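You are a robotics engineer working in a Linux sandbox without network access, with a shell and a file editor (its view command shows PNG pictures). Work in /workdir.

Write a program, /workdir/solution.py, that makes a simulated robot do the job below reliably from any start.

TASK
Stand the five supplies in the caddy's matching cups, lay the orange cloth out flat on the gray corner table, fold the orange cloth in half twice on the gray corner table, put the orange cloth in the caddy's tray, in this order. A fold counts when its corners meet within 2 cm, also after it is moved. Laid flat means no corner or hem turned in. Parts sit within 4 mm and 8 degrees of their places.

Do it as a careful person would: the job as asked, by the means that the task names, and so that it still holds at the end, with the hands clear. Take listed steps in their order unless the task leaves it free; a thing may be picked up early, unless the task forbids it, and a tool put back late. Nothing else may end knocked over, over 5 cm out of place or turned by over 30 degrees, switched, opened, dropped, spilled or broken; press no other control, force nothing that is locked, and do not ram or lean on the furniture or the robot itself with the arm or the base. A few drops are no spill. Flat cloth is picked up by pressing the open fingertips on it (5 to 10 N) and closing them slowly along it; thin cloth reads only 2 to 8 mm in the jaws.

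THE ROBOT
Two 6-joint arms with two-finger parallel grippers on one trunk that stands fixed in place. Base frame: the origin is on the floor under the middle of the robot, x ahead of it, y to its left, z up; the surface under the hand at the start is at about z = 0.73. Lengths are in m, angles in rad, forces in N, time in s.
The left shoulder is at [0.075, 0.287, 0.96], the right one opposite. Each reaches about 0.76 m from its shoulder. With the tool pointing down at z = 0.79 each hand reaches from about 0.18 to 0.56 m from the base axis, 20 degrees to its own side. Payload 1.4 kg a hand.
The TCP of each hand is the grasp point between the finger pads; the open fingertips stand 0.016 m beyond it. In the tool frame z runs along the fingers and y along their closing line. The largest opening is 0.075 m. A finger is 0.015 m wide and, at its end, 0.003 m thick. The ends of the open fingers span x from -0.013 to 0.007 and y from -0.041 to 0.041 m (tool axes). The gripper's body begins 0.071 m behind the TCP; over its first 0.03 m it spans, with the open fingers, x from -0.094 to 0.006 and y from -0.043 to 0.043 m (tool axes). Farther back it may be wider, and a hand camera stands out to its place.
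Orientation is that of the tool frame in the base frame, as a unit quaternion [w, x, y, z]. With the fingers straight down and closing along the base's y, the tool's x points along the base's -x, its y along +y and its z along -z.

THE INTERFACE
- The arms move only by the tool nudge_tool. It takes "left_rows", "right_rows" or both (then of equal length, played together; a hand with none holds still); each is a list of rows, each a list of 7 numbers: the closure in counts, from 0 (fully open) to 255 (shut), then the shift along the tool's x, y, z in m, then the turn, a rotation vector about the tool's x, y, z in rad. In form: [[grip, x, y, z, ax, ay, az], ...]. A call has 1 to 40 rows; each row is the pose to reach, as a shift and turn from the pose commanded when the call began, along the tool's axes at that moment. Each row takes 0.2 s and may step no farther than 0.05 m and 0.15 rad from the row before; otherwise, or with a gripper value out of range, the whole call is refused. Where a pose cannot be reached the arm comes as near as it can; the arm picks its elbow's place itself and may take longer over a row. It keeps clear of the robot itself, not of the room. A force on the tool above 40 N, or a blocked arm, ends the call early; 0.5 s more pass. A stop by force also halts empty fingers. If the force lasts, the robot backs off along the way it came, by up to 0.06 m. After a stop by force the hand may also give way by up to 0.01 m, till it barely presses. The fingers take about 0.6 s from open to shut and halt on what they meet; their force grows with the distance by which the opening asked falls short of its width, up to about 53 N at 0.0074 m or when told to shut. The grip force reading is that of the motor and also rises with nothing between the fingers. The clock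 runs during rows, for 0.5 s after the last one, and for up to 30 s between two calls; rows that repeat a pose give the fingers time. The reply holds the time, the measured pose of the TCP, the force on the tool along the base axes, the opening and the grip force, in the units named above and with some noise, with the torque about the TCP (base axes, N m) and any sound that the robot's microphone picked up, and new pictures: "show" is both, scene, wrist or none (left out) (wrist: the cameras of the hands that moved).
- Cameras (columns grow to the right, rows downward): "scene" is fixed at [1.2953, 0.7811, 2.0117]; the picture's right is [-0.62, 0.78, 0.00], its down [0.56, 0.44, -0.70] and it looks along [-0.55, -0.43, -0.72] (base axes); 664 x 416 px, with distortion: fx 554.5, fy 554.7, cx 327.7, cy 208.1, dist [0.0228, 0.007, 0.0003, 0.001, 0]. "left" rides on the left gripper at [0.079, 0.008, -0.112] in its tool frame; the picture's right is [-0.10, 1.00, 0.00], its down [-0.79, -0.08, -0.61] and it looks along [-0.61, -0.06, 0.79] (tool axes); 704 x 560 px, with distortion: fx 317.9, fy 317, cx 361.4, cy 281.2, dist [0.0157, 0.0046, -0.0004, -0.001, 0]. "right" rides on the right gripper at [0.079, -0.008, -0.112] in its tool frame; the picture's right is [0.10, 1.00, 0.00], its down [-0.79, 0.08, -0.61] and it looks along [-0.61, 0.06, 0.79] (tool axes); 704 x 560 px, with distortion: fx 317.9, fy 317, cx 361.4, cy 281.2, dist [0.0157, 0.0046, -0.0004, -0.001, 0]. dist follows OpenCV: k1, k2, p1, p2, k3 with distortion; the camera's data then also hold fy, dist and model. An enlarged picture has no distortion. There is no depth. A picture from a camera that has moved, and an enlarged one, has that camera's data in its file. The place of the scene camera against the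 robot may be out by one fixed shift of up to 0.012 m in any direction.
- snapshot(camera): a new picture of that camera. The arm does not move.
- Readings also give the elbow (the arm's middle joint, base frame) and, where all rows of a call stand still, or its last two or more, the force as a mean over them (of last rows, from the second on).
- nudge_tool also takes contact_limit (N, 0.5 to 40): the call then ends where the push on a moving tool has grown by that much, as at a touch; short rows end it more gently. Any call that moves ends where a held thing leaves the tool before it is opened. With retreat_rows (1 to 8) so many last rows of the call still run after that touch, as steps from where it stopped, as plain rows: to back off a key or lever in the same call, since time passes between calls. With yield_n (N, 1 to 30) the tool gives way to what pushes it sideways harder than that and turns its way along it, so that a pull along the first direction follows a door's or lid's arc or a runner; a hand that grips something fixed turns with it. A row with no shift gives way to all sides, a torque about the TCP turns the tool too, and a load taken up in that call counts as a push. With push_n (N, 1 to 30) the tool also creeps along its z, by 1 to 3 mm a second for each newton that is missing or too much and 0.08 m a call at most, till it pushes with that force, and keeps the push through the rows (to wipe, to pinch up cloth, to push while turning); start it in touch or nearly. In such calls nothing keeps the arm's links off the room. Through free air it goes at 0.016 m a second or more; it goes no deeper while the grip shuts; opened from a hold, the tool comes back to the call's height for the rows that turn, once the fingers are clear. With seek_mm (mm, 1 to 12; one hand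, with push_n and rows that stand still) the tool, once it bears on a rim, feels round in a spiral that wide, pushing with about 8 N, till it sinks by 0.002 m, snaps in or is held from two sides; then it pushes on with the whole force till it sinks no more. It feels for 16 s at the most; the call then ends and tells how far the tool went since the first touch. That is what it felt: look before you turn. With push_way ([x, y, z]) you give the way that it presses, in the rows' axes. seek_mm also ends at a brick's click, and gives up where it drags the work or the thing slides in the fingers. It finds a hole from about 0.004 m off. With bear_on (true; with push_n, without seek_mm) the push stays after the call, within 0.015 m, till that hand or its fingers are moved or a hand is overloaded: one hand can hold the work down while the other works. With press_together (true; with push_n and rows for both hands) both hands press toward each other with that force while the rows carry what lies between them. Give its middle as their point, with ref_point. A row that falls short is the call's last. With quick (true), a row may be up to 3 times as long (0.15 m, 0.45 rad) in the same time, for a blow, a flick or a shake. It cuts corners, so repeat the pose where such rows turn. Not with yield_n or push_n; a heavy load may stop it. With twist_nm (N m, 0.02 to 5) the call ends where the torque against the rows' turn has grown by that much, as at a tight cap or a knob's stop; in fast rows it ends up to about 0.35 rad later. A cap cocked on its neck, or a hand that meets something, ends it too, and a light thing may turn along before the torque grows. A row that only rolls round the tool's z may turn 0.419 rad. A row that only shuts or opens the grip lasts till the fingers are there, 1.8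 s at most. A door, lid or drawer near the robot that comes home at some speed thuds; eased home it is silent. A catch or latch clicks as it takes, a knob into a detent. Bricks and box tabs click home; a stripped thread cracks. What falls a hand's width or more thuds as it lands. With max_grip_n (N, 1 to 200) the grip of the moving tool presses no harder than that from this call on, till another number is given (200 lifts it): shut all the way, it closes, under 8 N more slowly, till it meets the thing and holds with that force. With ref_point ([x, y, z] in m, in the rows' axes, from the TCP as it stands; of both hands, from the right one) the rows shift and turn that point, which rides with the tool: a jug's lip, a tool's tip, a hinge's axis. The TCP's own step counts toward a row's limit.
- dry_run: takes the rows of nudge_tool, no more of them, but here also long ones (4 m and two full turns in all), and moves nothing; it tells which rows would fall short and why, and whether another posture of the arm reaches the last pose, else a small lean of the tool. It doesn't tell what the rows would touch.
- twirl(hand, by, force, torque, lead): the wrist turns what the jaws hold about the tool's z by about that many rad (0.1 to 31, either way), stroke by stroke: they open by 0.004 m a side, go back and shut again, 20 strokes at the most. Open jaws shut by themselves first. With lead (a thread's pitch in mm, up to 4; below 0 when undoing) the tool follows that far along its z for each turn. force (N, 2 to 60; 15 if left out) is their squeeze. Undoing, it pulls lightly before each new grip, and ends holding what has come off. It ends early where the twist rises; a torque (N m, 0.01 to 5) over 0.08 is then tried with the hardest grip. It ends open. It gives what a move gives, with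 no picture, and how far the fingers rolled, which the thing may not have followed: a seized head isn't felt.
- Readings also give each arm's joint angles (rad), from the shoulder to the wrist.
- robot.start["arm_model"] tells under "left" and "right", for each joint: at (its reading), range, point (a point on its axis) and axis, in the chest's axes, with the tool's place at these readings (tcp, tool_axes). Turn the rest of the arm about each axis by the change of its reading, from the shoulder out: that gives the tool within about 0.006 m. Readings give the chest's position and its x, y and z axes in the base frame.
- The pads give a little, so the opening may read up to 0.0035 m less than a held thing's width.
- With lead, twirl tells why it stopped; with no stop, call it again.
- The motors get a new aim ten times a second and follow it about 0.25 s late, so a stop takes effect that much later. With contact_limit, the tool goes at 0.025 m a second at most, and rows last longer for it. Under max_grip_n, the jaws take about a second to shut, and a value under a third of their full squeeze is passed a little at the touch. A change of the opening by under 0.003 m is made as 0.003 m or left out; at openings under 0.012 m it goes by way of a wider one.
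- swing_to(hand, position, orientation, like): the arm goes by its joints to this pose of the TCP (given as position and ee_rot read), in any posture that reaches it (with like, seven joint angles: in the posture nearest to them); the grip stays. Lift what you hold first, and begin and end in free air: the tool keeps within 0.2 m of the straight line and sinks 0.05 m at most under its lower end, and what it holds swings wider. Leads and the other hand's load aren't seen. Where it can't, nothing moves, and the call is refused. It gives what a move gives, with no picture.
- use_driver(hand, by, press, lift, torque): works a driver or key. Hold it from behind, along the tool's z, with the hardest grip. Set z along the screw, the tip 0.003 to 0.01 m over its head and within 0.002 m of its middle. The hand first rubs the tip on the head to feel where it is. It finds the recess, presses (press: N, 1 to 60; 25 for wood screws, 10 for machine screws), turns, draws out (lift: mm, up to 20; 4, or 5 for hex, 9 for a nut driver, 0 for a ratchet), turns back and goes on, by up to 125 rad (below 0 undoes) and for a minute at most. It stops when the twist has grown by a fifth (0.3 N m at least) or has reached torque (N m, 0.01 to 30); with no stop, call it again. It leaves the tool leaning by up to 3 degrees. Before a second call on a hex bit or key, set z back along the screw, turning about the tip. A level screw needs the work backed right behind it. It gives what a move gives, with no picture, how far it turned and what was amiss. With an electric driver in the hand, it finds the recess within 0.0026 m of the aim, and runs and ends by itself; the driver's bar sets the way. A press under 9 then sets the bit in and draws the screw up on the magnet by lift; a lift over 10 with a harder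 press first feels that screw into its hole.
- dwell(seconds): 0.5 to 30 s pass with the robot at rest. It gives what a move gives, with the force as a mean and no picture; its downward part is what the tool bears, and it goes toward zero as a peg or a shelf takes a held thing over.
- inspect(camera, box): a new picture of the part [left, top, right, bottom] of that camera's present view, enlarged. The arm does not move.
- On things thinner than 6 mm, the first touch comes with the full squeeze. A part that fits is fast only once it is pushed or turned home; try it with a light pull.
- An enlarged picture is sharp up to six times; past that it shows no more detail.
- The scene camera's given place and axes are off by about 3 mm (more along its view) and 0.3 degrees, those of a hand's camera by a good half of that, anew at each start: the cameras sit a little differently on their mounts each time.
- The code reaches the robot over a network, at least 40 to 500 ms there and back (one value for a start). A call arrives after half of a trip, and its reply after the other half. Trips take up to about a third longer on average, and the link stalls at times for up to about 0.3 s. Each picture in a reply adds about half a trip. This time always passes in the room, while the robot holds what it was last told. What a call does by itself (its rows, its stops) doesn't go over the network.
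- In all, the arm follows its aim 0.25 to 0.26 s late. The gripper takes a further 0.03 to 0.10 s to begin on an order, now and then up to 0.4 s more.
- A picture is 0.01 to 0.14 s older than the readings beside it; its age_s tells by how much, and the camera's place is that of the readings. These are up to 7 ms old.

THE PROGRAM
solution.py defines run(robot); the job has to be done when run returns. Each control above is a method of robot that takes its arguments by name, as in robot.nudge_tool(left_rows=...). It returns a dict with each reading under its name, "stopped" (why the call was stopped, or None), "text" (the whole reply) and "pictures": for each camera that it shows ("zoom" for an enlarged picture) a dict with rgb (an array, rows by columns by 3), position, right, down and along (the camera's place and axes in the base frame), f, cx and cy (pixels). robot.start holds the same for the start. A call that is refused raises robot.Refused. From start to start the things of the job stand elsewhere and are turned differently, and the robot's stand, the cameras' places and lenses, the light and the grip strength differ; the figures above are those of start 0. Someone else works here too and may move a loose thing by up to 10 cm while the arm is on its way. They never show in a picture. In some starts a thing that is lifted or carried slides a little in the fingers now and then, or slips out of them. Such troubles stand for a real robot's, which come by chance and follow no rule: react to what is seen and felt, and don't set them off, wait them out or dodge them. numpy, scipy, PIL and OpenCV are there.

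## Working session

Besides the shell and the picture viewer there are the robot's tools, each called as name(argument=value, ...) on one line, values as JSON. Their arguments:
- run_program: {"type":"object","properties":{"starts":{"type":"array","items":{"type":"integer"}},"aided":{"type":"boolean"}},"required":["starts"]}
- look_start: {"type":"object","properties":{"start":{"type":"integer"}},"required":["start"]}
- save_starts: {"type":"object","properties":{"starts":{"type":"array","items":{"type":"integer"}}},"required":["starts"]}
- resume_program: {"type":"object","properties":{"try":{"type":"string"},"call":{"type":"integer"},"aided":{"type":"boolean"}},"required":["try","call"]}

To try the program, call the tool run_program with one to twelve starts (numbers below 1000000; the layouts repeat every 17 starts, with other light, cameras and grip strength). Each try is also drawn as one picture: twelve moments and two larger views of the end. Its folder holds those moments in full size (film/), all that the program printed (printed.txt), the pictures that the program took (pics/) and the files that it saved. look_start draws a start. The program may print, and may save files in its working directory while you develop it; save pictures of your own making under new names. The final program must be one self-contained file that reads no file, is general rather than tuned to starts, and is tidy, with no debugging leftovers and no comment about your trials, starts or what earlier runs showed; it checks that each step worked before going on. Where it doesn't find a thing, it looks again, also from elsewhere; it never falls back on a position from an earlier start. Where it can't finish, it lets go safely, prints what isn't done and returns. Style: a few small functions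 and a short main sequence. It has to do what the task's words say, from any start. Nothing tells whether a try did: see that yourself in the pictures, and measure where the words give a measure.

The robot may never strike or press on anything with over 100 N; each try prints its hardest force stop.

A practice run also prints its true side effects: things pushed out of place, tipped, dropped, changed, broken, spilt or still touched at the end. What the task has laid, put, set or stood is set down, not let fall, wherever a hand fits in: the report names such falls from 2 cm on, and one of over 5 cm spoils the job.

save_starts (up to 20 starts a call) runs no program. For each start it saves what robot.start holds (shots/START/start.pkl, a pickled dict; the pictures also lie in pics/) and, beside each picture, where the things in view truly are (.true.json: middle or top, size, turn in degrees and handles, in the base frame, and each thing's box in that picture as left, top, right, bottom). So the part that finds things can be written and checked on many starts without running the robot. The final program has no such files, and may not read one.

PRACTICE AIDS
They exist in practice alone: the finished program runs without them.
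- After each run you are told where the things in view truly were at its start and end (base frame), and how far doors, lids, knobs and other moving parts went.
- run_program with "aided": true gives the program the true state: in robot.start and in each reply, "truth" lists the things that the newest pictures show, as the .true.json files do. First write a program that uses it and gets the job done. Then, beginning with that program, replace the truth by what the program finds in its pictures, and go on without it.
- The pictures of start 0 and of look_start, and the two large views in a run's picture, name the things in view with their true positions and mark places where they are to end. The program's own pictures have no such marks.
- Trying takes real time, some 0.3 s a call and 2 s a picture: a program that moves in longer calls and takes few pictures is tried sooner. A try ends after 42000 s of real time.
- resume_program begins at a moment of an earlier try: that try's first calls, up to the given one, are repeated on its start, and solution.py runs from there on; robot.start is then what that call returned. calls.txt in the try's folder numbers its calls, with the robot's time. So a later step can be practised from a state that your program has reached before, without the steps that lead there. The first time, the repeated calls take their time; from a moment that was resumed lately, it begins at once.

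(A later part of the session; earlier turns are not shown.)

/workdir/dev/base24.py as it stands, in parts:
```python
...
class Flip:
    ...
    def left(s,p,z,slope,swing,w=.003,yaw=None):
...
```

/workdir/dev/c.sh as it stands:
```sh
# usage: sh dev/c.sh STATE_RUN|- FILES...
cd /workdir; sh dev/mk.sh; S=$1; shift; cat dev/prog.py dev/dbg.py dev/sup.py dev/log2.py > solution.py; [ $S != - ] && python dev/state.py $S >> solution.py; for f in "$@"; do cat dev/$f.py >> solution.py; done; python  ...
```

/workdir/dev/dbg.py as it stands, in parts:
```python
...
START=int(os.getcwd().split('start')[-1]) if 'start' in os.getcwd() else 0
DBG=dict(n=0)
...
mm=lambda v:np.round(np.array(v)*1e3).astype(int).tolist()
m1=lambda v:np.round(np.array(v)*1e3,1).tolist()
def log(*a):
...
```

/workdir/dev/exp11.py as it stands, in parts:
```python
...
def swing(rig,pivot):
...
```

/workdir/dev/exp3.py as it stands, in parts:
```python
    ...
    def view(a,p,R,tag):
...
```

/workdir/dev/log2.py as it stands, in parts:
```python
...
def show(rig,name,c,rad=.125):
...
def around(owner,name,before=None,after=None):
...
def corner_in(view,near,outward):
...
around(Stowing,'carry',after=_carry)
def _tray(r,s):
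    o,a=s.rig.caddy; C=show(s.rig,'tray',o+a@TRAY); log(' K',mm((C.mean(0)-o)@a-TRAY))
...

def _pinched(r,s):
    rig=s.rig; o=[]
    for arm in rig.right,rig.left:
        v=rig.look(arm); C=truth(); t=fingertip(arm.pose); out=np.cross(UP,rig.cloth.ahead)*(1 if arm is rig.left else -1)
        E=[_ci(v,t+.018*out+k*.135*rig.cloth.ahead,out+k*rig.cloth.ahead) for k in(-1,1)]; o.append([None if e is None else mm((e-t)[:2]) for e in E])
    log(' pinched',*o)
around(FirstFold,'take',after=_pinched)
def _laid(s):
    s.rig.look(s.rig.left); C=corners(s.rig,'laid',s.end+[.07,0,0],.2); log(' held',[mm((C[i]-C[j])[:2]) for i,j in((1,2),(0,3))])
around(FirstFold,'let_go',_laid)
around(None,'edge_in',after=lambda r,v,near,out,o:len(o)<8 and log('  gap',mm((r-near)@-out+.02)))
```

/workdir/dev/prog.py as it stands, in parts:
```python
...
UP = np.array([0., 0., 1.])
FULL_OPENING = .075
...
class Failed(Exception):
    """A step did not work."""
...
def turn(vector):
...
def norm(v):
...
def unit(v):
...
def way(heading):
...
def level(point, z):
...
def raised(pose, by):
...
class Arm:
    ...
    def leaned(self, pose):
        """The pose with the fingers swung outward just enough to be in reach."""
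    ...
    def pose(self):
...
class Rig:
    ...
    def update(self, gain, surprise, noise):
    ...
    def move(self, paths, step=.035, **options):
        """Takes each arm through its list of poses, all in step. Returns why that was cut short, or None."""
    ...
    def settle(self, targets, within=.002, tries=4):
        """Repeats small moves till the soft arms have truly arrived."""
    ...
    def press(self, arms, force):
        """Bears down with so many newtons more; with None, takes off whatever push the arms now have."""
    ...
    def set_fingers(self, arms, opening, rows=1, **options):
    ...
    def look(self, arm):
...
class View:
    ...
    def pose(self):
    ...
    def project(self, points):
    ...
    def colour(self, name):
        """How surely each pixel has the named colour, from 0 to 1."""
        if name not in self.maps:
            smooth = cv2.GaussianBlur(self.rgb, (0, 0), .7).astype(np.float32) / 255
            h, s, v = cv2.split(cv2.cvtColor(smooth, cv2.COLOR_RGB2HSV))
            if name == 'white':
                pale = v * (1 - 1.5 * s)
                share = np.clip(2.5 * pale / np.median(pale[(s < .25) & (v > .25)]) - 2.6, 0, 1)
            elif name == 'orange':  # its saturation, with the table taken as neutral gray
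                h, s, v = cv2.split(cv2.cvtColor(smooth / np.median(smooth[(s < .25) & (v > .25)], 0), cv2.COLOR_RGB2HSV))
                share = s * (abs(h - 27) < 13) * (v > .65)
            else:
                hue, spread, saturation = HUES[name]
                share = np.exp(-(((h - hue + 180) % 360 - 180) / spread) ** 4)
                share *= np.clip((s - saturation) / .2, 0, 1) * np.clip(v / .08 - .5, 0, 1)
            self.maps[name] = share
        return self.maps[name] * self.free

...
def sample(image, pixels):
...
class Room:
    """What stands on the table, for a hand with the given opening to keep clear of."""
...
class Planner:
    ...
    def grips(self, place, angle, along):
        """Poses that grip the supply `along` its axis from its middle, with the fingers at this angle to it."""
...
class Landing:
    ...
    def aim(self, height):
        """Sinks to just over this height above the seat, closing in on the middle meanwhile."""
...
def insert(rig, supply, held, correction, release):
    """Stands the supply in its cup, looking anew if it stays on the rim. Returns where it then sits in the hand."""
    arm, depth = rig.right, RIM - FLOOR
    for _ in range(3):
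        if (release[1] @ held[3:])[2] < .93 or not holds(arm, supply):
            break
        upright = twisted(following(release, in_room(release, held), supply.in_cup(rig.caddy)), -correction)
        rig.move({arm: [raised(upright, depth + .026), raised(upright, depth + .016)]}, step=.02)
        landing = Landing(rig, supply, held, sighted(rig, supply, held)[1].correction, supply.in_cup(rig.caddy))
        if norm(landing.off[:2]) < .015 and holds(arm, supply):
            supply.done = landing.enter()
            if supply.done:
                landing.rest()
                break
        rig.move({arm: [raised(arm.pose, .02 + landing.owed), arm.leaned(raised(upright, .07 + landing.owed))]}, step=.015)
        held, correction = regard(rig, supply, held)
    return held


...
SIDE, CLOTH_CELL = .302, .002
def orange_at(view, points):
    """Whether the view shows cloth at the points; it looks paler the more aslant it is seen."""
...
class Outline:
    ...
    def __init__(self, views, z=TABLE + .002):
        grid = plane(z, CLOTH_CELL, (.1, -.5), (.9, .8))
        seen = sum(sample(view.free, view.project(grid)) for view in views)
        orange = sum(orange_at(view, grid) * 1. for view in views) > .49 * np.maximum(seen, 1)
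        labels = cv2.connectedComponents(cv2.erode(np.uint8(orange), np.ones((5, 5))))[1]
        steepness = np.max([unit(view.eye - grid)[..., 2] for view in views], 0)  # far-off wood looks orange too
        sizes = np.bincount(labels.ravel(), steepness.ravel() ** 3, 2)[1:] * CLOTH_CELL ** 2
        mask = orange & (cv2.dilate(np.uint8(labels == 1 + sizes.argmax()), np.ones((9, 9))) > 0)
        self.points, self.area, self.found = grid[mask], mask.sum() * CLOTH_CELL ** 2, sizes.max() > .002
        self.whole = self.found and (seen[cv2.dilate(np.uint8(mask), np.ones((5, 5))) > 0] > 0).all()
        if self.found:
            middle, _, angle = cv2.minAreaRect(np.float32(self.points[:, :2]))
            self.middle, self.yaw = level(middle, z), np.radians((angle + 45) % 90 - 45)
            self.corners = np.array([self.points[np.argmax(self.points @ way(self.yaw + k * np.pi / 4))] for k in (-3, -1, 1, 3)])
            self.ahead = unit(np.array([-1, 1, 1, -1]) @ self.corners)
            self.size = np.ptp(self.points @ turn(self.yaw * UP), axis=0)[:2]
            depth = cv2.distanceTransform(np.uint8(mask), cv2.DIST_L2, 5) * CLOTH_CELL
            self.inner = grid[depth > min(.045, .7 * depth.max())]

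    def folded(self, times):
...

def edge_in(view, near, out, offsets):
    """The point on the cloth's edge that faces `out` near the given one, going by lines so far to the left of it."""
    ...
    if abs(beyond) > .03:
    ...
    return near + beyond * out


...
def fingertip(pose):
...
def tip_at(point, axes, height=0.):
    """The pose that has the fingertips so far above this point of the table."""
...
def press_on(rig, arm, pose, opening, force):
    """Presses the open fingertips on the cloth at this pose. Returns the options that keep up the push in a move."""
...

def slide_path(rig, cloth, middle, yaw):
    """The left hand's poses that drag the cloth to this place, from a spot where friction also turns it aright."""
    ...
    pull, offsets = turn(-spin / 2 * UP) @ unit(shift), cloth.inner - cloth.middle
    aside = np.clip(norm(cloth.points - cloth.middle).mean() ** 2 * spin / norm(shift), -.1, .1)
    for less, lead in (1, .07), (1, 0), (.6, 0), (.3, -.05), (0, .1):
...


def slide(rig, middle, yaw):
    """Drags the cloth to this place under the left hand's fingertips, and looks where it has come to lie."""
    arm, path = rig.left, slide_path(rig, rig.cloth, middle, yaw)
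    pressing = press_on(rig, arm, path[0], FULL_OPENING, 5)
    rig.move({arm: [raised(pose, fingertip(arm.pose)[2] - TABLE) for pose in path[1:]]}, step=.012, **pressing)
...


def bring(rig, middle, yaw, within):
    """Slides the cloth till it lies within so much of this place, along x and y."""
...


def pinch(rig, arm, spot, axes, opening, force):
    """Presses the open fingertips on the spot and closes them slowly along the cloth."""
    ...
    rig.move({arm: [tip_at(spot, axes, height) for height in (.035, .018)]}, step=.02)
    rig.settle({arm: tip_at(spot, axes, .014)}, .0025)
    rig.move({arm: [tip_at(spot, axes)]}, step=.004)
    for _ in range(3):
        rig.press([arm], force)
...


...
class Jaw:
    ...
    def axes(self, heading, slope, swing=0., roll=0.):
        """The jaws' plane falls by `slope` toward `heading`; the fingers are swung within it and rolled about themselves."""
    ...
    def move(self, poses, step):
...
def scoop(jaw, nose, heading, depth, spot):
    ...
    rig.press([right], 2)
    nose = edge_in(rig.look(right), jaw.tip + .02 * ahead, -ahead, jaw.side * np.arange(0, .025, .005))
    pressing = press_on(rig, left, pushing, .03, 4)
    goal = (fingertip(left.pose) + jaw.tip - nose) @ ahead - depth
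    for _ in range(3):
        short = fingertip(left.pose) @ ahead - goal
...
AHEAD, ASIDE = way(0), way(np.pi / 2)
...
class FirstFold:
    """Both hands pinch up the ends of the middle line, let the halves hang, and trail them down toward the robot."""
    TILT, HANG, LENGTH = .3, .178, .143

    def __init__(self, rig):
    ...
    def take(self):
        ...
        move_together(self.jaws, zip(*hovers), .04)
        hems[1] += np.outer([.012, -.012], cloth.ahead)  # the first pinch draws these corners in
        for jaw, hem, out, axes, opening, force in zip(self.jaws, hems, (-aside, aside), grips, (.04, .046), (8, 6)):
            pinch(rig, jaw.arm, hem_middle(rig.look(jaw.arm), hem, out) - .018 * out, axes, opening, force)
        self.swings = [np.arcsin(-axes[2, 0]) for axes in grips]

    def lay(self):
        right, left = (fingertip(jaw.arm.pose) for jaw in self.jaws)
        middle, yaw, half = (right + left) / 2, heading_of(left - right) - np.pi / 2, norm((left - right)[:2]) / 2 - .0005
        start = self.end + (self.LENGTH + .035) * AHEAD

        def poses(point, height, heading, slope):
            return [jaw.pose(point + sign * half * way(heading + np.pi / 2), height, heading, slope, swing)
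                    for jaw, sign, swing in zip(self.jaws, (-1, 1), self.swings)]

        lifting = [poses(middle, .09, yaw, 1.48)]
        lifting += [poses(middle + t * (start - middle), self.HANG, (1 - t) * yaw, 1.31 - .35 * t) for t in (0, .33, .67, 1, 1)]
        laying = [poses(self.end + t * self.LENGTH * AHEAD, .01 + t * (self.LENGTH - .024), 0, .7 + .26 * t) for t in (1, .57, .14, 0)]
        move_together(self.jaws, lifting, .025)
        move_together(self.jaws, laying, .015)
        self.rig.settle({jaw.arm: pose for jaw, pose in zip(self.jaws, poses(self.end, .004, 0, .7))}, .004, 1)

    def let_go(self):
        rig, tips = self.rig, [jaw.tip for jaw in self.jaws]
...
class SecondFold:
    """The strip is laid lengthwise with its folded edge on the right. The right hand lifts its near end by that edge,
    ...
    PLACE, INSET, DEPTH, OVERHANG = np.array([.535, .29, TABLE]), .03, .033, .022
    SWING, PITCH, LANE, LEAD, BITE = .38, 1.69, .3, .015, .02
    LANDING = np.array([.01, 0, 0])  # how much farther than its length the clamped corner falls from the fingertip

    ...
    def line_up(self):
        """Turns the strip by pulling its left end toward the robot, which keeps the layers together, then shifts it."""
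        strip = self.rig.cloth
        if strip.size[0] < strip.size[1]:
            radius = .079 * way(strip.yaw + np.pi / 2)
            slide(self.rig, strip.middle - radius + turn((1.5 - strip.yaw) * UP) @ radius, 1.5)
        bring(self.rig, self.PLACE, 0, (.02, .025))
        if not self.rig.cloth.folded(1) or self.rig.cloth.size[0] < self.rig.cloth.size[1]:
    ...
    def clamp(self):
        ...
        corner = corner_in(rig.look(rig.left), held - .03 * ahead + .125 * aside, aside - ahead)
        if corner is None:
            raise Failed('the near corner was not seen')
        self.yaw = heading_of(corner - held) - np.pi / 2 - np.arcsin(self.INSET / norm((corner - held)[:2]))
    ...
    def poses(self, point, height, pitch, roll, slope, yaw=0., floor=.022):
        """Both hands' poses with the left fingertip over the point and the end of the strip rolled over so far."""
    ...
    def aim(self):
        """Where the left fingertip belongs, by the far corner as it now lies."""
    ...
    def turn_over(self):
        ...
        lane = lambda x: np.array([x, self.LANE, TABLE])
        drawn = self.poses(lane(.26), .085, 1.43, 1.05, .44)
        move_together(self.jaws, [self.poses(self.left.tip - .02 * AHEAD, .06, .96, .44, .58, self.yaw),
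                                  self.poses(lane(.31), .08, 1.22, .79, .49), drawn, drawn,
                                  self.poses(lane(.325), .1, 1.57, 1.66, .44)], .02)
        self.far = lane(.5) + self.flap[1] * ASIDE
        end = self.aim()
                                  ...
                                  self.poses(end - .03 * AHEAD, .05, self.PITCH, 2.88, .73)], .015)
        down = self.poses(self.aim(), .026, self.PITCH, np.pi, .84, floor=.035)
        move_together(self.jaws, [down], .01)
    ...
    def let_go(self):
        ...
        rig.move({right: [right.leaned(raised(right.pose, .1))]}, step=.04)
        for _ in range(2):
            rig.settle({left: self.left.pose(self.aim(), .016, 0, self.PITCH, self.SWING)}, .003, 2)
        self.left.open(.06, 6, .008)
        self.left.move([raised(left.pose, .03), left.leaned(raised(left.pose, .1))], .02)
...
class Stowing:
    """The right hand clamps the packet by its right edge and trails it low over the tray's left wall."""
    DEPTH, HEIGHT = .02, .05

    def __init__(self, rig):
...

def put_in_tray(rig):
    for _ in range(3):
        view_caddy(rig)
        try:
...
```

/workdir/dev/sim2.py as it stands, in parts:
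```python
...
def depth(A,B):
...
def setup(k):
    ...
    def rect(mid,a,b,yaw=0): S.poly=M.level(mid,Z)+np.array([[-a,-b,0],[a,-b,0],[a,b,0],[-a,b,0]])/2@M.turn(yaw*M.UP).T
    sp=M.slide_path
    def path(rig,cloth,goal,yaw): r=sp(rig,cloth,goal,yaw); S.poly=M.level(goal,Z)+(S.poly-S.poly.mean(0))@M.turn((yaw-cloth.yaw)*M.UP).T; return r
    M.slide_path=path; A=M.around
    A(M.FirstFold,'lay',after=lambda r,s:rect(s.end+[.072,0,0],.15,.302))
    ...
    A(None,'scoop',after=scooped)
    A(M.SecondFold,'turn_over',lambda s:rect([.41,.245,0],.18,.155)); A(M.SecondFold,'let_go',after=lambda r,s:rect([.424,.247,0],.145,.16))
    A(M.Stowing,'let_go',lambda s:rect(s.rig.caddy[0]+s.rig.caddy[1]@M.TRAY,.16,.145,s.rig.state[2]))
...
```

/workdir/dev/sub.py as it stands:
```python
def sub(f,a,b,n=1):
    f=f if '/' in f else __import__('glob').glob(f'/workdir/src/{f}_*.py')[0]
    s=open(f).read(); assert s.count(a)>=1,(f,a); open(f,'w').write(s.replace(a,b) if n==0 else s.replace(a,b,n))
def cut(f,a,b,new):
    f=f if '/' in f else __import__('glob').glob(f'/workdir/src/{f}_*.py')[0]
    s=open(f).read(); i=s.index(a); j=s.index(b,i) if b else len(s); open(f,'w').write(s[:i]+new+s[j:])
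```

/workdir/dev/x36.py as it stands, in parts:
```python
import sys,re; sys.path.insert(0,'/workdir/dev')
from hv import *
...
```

```bash
cd /workdir && mkdir -p dev/old/src036 && cp src/*.py dev/old/src036/ && cat > /tmp/e1.py <<'E'
import sys; sys.path.insert(0,'/workdir/dev')
from sub import *
sub('a','''            elif name == 'orange':  # its saturation, with the table taken as neutral gray
                h, s, v = cv2.split(cv2.cvtColor(smooth / np.median(smooth[(s < .25) & (v > .25)], 0), cv2.COLOR_RGB2HSV))
                share = s * (abs(h - 27) < 13) * (v > .65)
''','''            elif name in ('orange', 'any'):  # its saturation, with the table taken as neutral gray
                h, s, v = cv2.split(cv2.cvtColor(smooth / np.median(smooth[(s < .25) & (v > .25)], 0), cv2.COLOR_RGB2HSV))
                share = s if name == 'any' else s * (abs(h - 27) < 13) * (v > .65)
''')
sub('e','''            depth = cv2.distanceTransform(np.uint8(mask), cv2.DIST_L2, 5) * CLOTH_CELL
            self.inner = grid[depth > min(.045, .7 * depth.max())]
''','''            self.depths = cv2.distanceTransform(np.uint8(mask), cv2.DIST_L2, 5)[mask] * CLOTH_CELL
''')
cut('e','def edge_in(','',"""def hem_ends(view, ends, out):
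    \"\"\"The ends of the hem that faces `out`, found near the given ones.\"\"\"
    along = unit(ends[1] - ends[0])
    ends = [corner_in(view, end, out + sign * along) for end, sign in zip(ends, (-1, 1))]
    if any(end is None for end in ends):
        raise Failed('the cloth has moved')
    return np.array(ends)


def hem_middle(view, ends, out):
    \"\"\"The middle of that hem, which may be bowed.\"\"\"
    ends = hem_ends(view, ends, out)
    along = unit(ends[1] - ends[0])
    out, offsets = unit(out - (out @ along) * along), np.r_[-.045:-.024:.005, .025:.046:.005]
    lines = ends.mean(0) + offsets[:, None, None] * along + np.arange(-.03, .03, .001)[:, None] * out
    return ends.mean(0) + (.001 * np.median(orange_at(view, lines).sum(1)) - .03) * out


def gap_before(view, tip, ahead, side):
    \"\"\"How far a folded edge lies ahead of a fingertip on the table, seen on this side of it.\"\"\"
    lines = tip + side * np.arange(.005, .03, .005)[:, None, None] * np.cross(ahead, UP) + np.arange(0, .06, .001)[:, None] * ahead
    cloth = np.median(sample(view.colour('any'), view.project(lines)), 0) > .4
    if cloth[0] or not cloth.any():
        raise Failed('the cloth has moved')
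    return .001 * cloth.argmax()
""")
cut('f','def slide_path(','    aside = np.clip',"""def slide_path(rig, cloth, middle, yaw, opening):
    \"\"\"The left hand's poses that drag the cloth to this place, from a spot where friction also turns it aright.\"\"\"
    arm, room, shift, spin = rig.left, Room(rig, opening), level(middle - cloth.middle, 0), yaw - cloth.yaw
    pull = turn(-spin / 2 * UP) @ unit(shift)
    offsets = cloth.points[cloth.depths > min(opening / 2 + .008, .7 * cloth.depths.max())] - cloth.middle
""")
sub('f','''def slide(rig, middle, yaw):''','''def slide(rig, middle, yaw, opening=FULL_OPENING):''')
sub('f','''slide_path(rig, rig.cloth, middle, yaw)
    pressing = press_on(rig, arm, path[0], FULL_OPENING, 5)''','''slide_path(rig, rig.cloth, middle, yaw, opening)
    pressing = press_on(rig, arm, path[0], opening, 5)''')
sub('f','''def bring(''','''def swing(rig, pivot, yaw, opening):
    """Turns the cloth about a point so far from its middle by pulling at the other side, which keeps the layers together."""
    cloth = rig.cloth
    slide(rig, cloth.middle + pivot - turn((yaw - cloth.yaw) * UP) @ pivot, yaw, opening)


def bring(''')
sub('f','''    rig.settle({arm: tip_at(spot, axes, .014)}, .0025)
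''','''    rig.settle({arm: tip_at(spot, axes, .014)}, .0025)
    rig.settle({arm: tip_at(spot, axes, .008)}, .002, 2)
''')
sub('f','''    nose = edge_in(rig.look(right), jaw.tip + .02 * ahead, -ahead, jaw.side * np.arange(0, .025, .005))
    pressing = press_on(rig, left, pushing, .03, 4)
    goal = (fingertip(left.pose) + jaw.tip - nose) @ ahead - depth
''','''    pressing = press_on(rig, left, pushing, .03, 4)
    goal = fingertip(left.pose) @ ahead - gap_before(rig.look(right), jaw.tip, ahead, jaw.side) - depth
''')
cut('g','''        hems[1] += np.outer''','    def lay(',"""        hems[1] += np.outer([.012, -.012], cloth.ahead)  # the first pinch draws these corners in
        self.pleat(rig.right, hems[0], -aside, grips[0], .04, 8, 0)
        self.pleat(rig.left, hems[1], aside, grips[1], .046, 6, .0015)
        self.swings = [np.arcsin(-axes[2, 0]) for axes in grips]

    def pleat(self, arm, hem, out, axes, opening, force, lead):
        \"\"\"Pinches just inside the middle of the hem; a pleat that comes out lopsided is spread and pinched anew.\"\"\"
        rig, along = self.rig, unit(hem[1] - hem[0])
        for _ in range(3):
            middle = hem_middle(rig.look(arm), hem, out)
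            pinch(rig, arm, middle + lead * along - .018 * out, axes, opening, force)
            ends = hem_ends(rig.look(arm), middle + np.outer([-.135, .135], along), out)
            lopsided = np.diff(norm((ends - fingertip(arm.pose))[:, :2]))[0]
            if abs(lopsided) < .011:
                return
            rig.press([arm], force)
            rig.set_fingers([arm], opening, 8)
            rig.move({arm: [raised(arm.pose, .02), arm.leaned(tip_at(middle - .04 * axes[:, 2], axes, .07))]}, step=.02)
            lead += .003 * np.sign(lopsided)
        raise Failed('the cloth was not pinched at its middle')

""")
sub('g','''    TILT, HANG, LENGTH = .3, .178, .143
''','''    TILT, HANG = .3, .178
    TRAIL = (.166, .158), (.108, .125), (.063, .075), (.018, .028), (0, .01)  # the fingertips' distance from the end, and height
''')
sub('g','''self.end + (self.LENGTH + .035) * AHEAD''','''self.end + self.HANG * AHEAD''')
sub('g','''        laying = [poses(self.end + t * self.LENGTH * AHEAD, .01 + t * (self.LENGTH - .024), 0, .7 + .26 * t) for t in (1, .57, .14, 0)]
''','''        laying = [poses(self.end + left * AHEAD, height, 0, min(.7 + 2 * left, .96)) for left, height in self.TRAIL]
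''')
sub('g','''            radius = .079 * way(strip.yaw + np.pi / 2)
            slide(self.rig, strip.middle - radius + turn((1.5 - strip.yaw) * UP) @ radius, 1.5)
''','''            swing(self.rig, -.079 * way(strip.yaw + np.pi / 2), 1.5, FULL_OPENING)
''')
sub('g','''"""Turns the strip by pulling its left end toward the robot, which keeps the layers together, then shifts it."""''','''"""Turns the strip by pulling its left end toward the robot, then shifts it."""''')
sub('g','''        if corner is None:
            raise''','''        if corner is None or norm((corner - held + .03 * ahead - .125 * aside)[:2]) > .035:
            raise''')
sub('g','''np.array([.01, 0, 0])  # how much farther than its length the clamped corner falls from the fingertip''','''np.array([.006, .005, 0])  # how much farther than it lies in the jaws the corner falls from the fingertip''')
sub('g','''self.poses(self.aim(), .026, self.PITCH''','''self.poses(self.aim(), self.LOW, self.PITCH''')
sub('g','''SWING, PITCH, LANE, LEAD, BITE = .38, 1.69, .3, .015, .02''','''SWING, PITCH, LANE, LEAD, BITE, LOW = .38, 1.69, .3, .018, .018, .022''')
sub('g','''        for _ in range(2):
            rig.settle({left: self.left.pose(self.aim(), .016, 0, self.PITCH, self.SWING)}, .003, 2)
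''','''        for _ in range(3):
            off = level(self.aim() - self.left.tip, 0)
            if norm(off) < .003:
                break
            self.left.move([(left.pose[0] + off, left.pose[1])], .01)
''')
sub('g','''def put_in_tray(rig):
''','''def put_in_tray(rig):
    swing(rig, -.062 * way(rig.cloth.yaw + np.pi / 4), Stowing.TURN, .03)
''')
sub('g','''    DEPTH, HEIGHT = .02, .05
''','''    DEPTH, HEIGHT, TURN = .022, .05, 1.3
''')
E
python /tmp/e1.py && grep -n "swing\b" src/*.py | grep -v "^src/[abcd]" | cut -c1-140 | head -40
```

```text
src/e_see.py:44:    for swing, shift in (-.9, 0), (.3, 0), (-.6, -.15), (0, .1), (-1.2, 0), (0, -.3):
src/e_see.py:47:        if visit(rig, arm, (look_at(aim, heading + swing * less, tilt, distance, .42)
src/f_touch.py:28:        for swing, more in options:
src/f_touch.py:29:            pose = tip_at(point, hand_axes(heading + swing, tilt + more), height)
src/f_touch.py:30:            if abs(swing) < twist + .01 and workable(room, arm, pose, .008, .1):
src/f_touch.py:72:def swing(rig, pivot, yaw, opening):
src/f_touch.py:127:    def axes(self, heading, slope, swing=0., roll=0.):
src/f_touch.py:129:        plane_axes = turn(heading * UP) @ turn([0, slope, 0]) @ turn(self.side * swing * UP)
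src/f_touch.py:132:    def pose(self, point, height, heading, slope, swing=0., roll=0.):
src/f_touch.py:136:            pose = self.at(point, height, self.axes(heading + aside, slope + steeper, swing * (1 - less), roll))
src/g_fold.py:73:            return [jaw.pose(point + sign * half * way(heading + np.pi / 2), height, heading, slope, swing)
src/g_fold.py:74:                    for jaw, sign, swing in zip(self.jaws, (-1, 1), self.swings)]
src/g_fold.py:118:            swing(self.rig, -.079 * way(strip.yaw + np.pi / 2), 1.5, FULL_OPENING)
src/g_fold.py:138:        under = lambda point, swing, height=.009: left.pose(point, height, self.yaw, .7, swing)
src/g_fold.py:142:        for overhang, swing in (.055, .5), (self.OVERHANG, self.SWING):
src/g_fold.py:145:            pose = under(corner + self.DEPTH * ahead - overhang * aside, swing)
src/g_fold.py:275:    swing(rig, -.062 * way(rig.cloth.yaw + np.pi / 4), Stowing.TURN, .03)
```

```bash
cd /workdir && cat > /tmp/e2.py <<'E'
import sys; sys.path.insert(0,'/workdir/dev')
from sub import *
sub('f','def swing(rig','def swivel(rig'); sub('g','swing(self.rig, -.079','swivel(self.rig, -.079'); sub('g','    swing(rig, -.062','    swivel(rig, -.062')
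L='/workdir/dev/log2.py'
cut(L,'def _pinched','def _laid',"""_he=hem_ends
def hem_ends(view,ends,out):
    r=_he(view,ends,out)
    if view.arm.width<.01: log('  pinched',view.arm.side[0],mm(norm((r-fingertip(view.pose))[:,:2])),m1((fingertip(view.pose)-DBG['mid'])@unit(r[1]-r[0])))
    return r
around(None,'hem_middle',after=lambda r,*a:DBG.update(mid=r))
""")
cut(L,"around(None,'edge_in'",'',"around(None,'gap_before',after=lambda r,*a:log('  gap',mm(r)))\n")
sub(L,"def _tray(r,s):","around(None,'swivel',after=lambda r,rig,p,y,o:o<.05 and show(rig,'turned',rig.cloth.middle) is None)\ndef _tray(r,s):")
sub('/workdir/dev/sim2.py','def path(rig,cloth,goal,yaw): r=sp(rig,cloth,goal,yaw)','def path(rig,cloth,goal,yaw,o): r=sp(rig,cloth,goal,yaw,o)')
sub('/workdir/dev/sim2.py',"    M.slide_path=path;","    M.gap_before=lambda *a:.02; M.hem_ends=lambda v,e,o:e; M.slide_path=path;")
E
python /tmp/e2.py; cat > dev/exp28.py <<'E'
stand_supplies=skip_supplies; DBG['cap']=520
_v=START//17
SecondFold.BITE=(.013,.02)[_v%2]; Stowing.DEPTH=(.018,.026)[_v//2%2]; SecondFold.LOW=(.02,.025,.022)[_v%3]
_pl=FirstFold.pleat
if _v in (3,8): FirstFold.pleat=lambda s,arm,*a:_pl(s,arm,*a[:-1],a[-1]-(.007 if arm.side=='left' else 0))
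E
sh dev/c.sh - exp28; time python dev/sim2.py 0 1 2 4 6 7 11 12 13 16
```

```text
undefined STATE in resumed
Done.
0 269 [('right', [0.492, 0.173, 0.786], 175), ('right', [0.492, 0.173, 0.786], 176)] [] [] slides 7 ['r4 r4', '', '']    2.0 
Done.
1 268 [] [] [] slides 7 ['r4 r4', '', '']    2.0 
Done.
2 271 [] [] [] slides 7 ['r4 r4', '', '']    2.0 
Done.
4 266 [('right', [0.492, 0.175, 0.786], 173), ('right', [0.492, 0.175, 0.786], 174)] [] [] slides 7 ['r4 r8 r12 r12 r8', '', '']    2.0 
Done.
6 267 [('right', [0.492, 0.175, 0.786], 172), ('right', [0.492, 0.175, 0.786], 173)] [] [] slides 7 ['r4 r8 r12 r12 r8', '', '']    2.0 
Done.
7 266 [] [] [] slides 7 ['r4 r4', '', '']    2.0 
Done.
11 271 [('right', [0.492, 0.175, 0.786], 176), ('right', [0.492, 0.175, 0.786], 177)] [] [] slides 7 ['r4 r4', '', '']    2.0 r6 r6 r11
Done.
12 268 [] [] [] slides 7 ['r4 r4', '', '']    2.0 
Done.
13 272 [] [] [] slides 7 ['r4 r4', '', '']    2.0 
Done.
16 269 [] [] [] slides 7 ['r4 r4', '', '']    2.0 
real	1m42.315s
user	1m34.468s
sys	0m10.826s
```

```bash
cd /workdir && cat > /tmp/e3.py <<'E'
import sys; sys.path.insert(0,'/workdir/dev')
from sub import *
sub('g','lane(.26)','lane(.25)'); sub('g','lane(.325)','lane(.315)'); sub('g','self.far = lane(.5)','self.far = lane(.49)')
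sub('/workdir/dev/sim2.py','rect([.41,.245,0]','rect([.40,.245,0]'); sub('/workdir/dev/sim2.py','rect([.424,.247,0]','rect([.418,.24,0]')
E
python /tmp/e3.py; sh dev/c.sh - exp28; python dev/sim2.py 0 4 6 11 3 8 14 | grep -v Done; python dev/sim2.py 6 | tail -22 | cut -c1-150; tail -22 /tmp/sim_start6/trace.txt | cut -c1-150
```

```text
undefined STATE in resumed
0 269 [] [] [] slides 7 ['r4 r4', '', '']    2.0 
4 266 [] [] [] slides 7 ['r4 r8 r12 r12 r8', '', '']    2.0 
6 267 [] [] [] slides 7 ['r4 r8 r12 r12 r8', '', '']    2.0 
11 271 [] [] [] slides 7 ['r4 r4', '', '']    2.0 r6 r6 r11
3 271 [] [] [] slides 7 ['r4 r4', '', '']    2.0 r6
8 268 [] [] [] slides 7 ['r4 r4', '', '']    2.0 
14 269 [] [] [] slides 7 ['r4 r4', '', '']    2.0 r6
74 OK fold_once
98 see [304,153] a46 [380,199] -4 [1] [[301,-21],[301,-21]]
116 see [304,152] a46 [536,290] 0 [1] [[302,-1],[302,-1]]
144  scoop 2.0 tip [-1,-10,11] moved [[0,0],[0,0],[0,0],[0,0]] 
158  traced tip [418,317,9] 0 A [[-34,24,-7],[-35,-126,-7]]
162  clamped [2.0,2.0] yaw -1 flap [33,23] span [-8,-115,24] A [[-39,23,-24],[-37,-127,-24]] 
167   aim far [489,323] go [134,-6] h 100 T [[175,22,-98],[-5,22,-98]] ci [[1,-13],None,[2,0],[-1,0]] [2.0,2.0] 
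170   aim far [489,323] go [30,0] h 50 T [[70,28,-48],[-110,28,-48]] ci [[-1,0]] [2.0,2.0] 
177   aim far [489,323] go [0,1] h 20 T [[41,28,-18],[-139,28,-18]] ci [[-1,1]] [22.0,2.0] 
177   opening h 20 B [[-139,-127],[41,-127]] T [[41,28,-18],[-139,28,-18]]
180   opened [[-139,28,2],[-139,-127,2],[41,-127,2],[41,28,2]]
185 fold2 =237/237 [[-90,78,2],[-90,-78,2],[90,-78,2],[90,78,2]] top 0
188 see [146,160] a24 [419,240] 0 [2] =215/215
188 OK fold_again
209 see [162,147] a24 [345,251] -15 [2] =215/215
209 turned =215/215 [[-96,-48,2],[58,-91,2],[96,48,2],[-58,91,2]] top 0
239  scoop 2.0 tip [-2,-10,11] moved [[0,0],[0,0],[0,0],[0,0]] 
252 in =215/215 [[-96,-48,2],[58,-91,2],[96,48,2],[-58,91,2]] top 0
252    2.0 
258 tray =215/215 [[96,49,2],[-39,101,2],[-96,-49,2],[39,-101,2]] top 0
258  K [0,0,2]
264 OK put_in_tray
141 233.09999999999968 {'push_n': 4, 'push_way': [0.48, 0.0, 0.88], 'left_rows': 9} | l [0.344 0.246 0.748] q[ 0.05  0.48  2.27  0.42  1.07 -1.65] w0.
142 233.79999999999967 {'show': 'wrist', 'right_rows': 1} | r [0.32  0.171 0.762] q[ 0.9   0.91  1.86 -0.49  1.25  1.3 ] w0.05 F[0.5, 0.0, 0.3] 
143 234.49999999999966 {'show': 'wrist', 'left_rows': 1} | l [0.344 0.246 0.748] q[ 0.05  0.48  2.27  0.42  1.07 -1.65] w0.03 F[-0.4, 1.0, 0.0] 
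144 235.99999999999966 {'right_rows': 5} | r [0.316 0.162 0.755] q[ 0.89  0.91  1.9  -0.53  1.24  1.29] w0.016000000000000004 F[0.5, 0.0, 0.3] 
145 236.69999999999965 {'max_grip_n': 25, 'right_rows': 1} | r [0.316 0.162 0.755] q[ 0.89  0.91  1.9  -0.53  1.24  1.29] w0.002 F[0.5, 0.0, 0.3] 
146 237.59999999999965 {'max_grip_n': 200, 'right_rows': 2} | r [0.316 0.162 0.755] q[ 0.89  0.91  1.9  -0.53  1.24  1.29] w0.002 F[0.5, 0.0, 0.3] 
147 239.09999999999965 {'left_rows': 5} | l [0.351 0.274 0.798] q[-0.05  0.36  2.17  0.7   1.07 -1.76] w0.03 F[-0.4, 1.0, 0.0] 
148 243.39999999999966 {'left_rows': 19} | l [0.28 0.42 1.02] q[-0.43  0.08  1.58  1.48  1.57 -0.43] w0.03 F[-0.4, 1.0, 0.0] 
149 244.69999999999968 {'right_rows': 4} | r [0.315 0.161 0.792] q[ 0.88  0.81  1.97 -0.57  1.22  1.32] w0.002 F[0.5, 0.0, 0.3] 
150 246.79999999999967 {'right_rows': 8} | r [0.419 0.06  0.793] q[ 0.55  0.8   1.95 -0.48  1.05  1.16] w0.002 F[0.5, 0.0, 0.3] 
151 248.69999999999968 {'right_rows': 7} | r [ 0.383 -0.033  0.793] q[ 0.37  0.65  2.29 -0.58  0.92  1.01] w0.002 F[0.5, 0.0, 0.3] 
152 250.9999999999997 {'right_rows': 9} | r [ 0.352 -0.115  0.759] q[ 0.2   0.6   2.4  -0.37  0.93  0.73] w0.002 F[0.5, 0.0, 0.3] 
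153 251.69999999999968 {'show': 'wrist', 'right_rows': 1} | r [ 0.352 -0.115  0.759] q[ 0.2   0.6   2.4  -0.37  0.93  0.73] w0.002 F[0.5, 0.0, 0.3] 
154 252.9999999999997 {'right_rows': 4} | r [ 0.357 -0.104  0.772] q[ 0.24  0.56  2.38 -0.33  0.95  0.77] w0.04 F[0.5, 0.0, 0.3] 
155 253.69999999999968 {'show': 'wrist', 'right_rows': 1} | r [ 0.357 -0.104  0.772] q[ 0.24  0.56  2.38 -0.33  0.95  0.77] w0.04 F[0.5, 0.0, 0.3] 
156 255.9999999999997 {'right_rows': 9} | r [ 0.34  -0.144  0.79 ] q[ 0.11  0.44  2.45 -0.19  0.89  0.63] w0.04 F[0.5, 0.0, 0.3] 
157 258.0999999999997 {'right_rows': 8} | r [ 0.339 -0.149  0.922] q[0.09 0.02 2.27 0.43 0.88 0.61] w0.04 F[0.5, 0.0, 0.3] 
158 260.3999999999997 {'right_rows': 9} | r [ 0.359 -0.09   0.939] q[0.62 0.27 1.66 0.95 1.74 0.57] w0.002 F[0.5, 0.0, 0.3] 
159 261.0999999999997 {'show': 'wrist', 'right_rows': 1} | r [ 0.359 -0.09   0.939] q[0.62 0.27 1.66 0.95 1.74 0.57] w0.002 F[0.5, 0.0, 0.3] 
160 263.1999999999997 {'right_rows': 8} | r [ 0.382 -0.029  0.939] q[0.72 0.58 1.2  1.32 1.87 1.48] w0.002 F[0.5, 0.0, 0.3] 
161 263.8999999999997 {'show': 'wrist', 'right_rows': 1} | r [ 0.382 -0.029  0.939] q[0.72 0.58 1.2  1.32 1.87 1.48] w0.002 F[0.5, 0.0, 0.3] 
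162 266.5999999999997 {'left_rows': 11, 'right_rows': 11} | l [0.28 0.42 1.02] q[-0.43  0.08  1.58  1.48  1.57 -0.43] w0.03 F[-0.4, 1.0, 0.0] | r [ 0.
```

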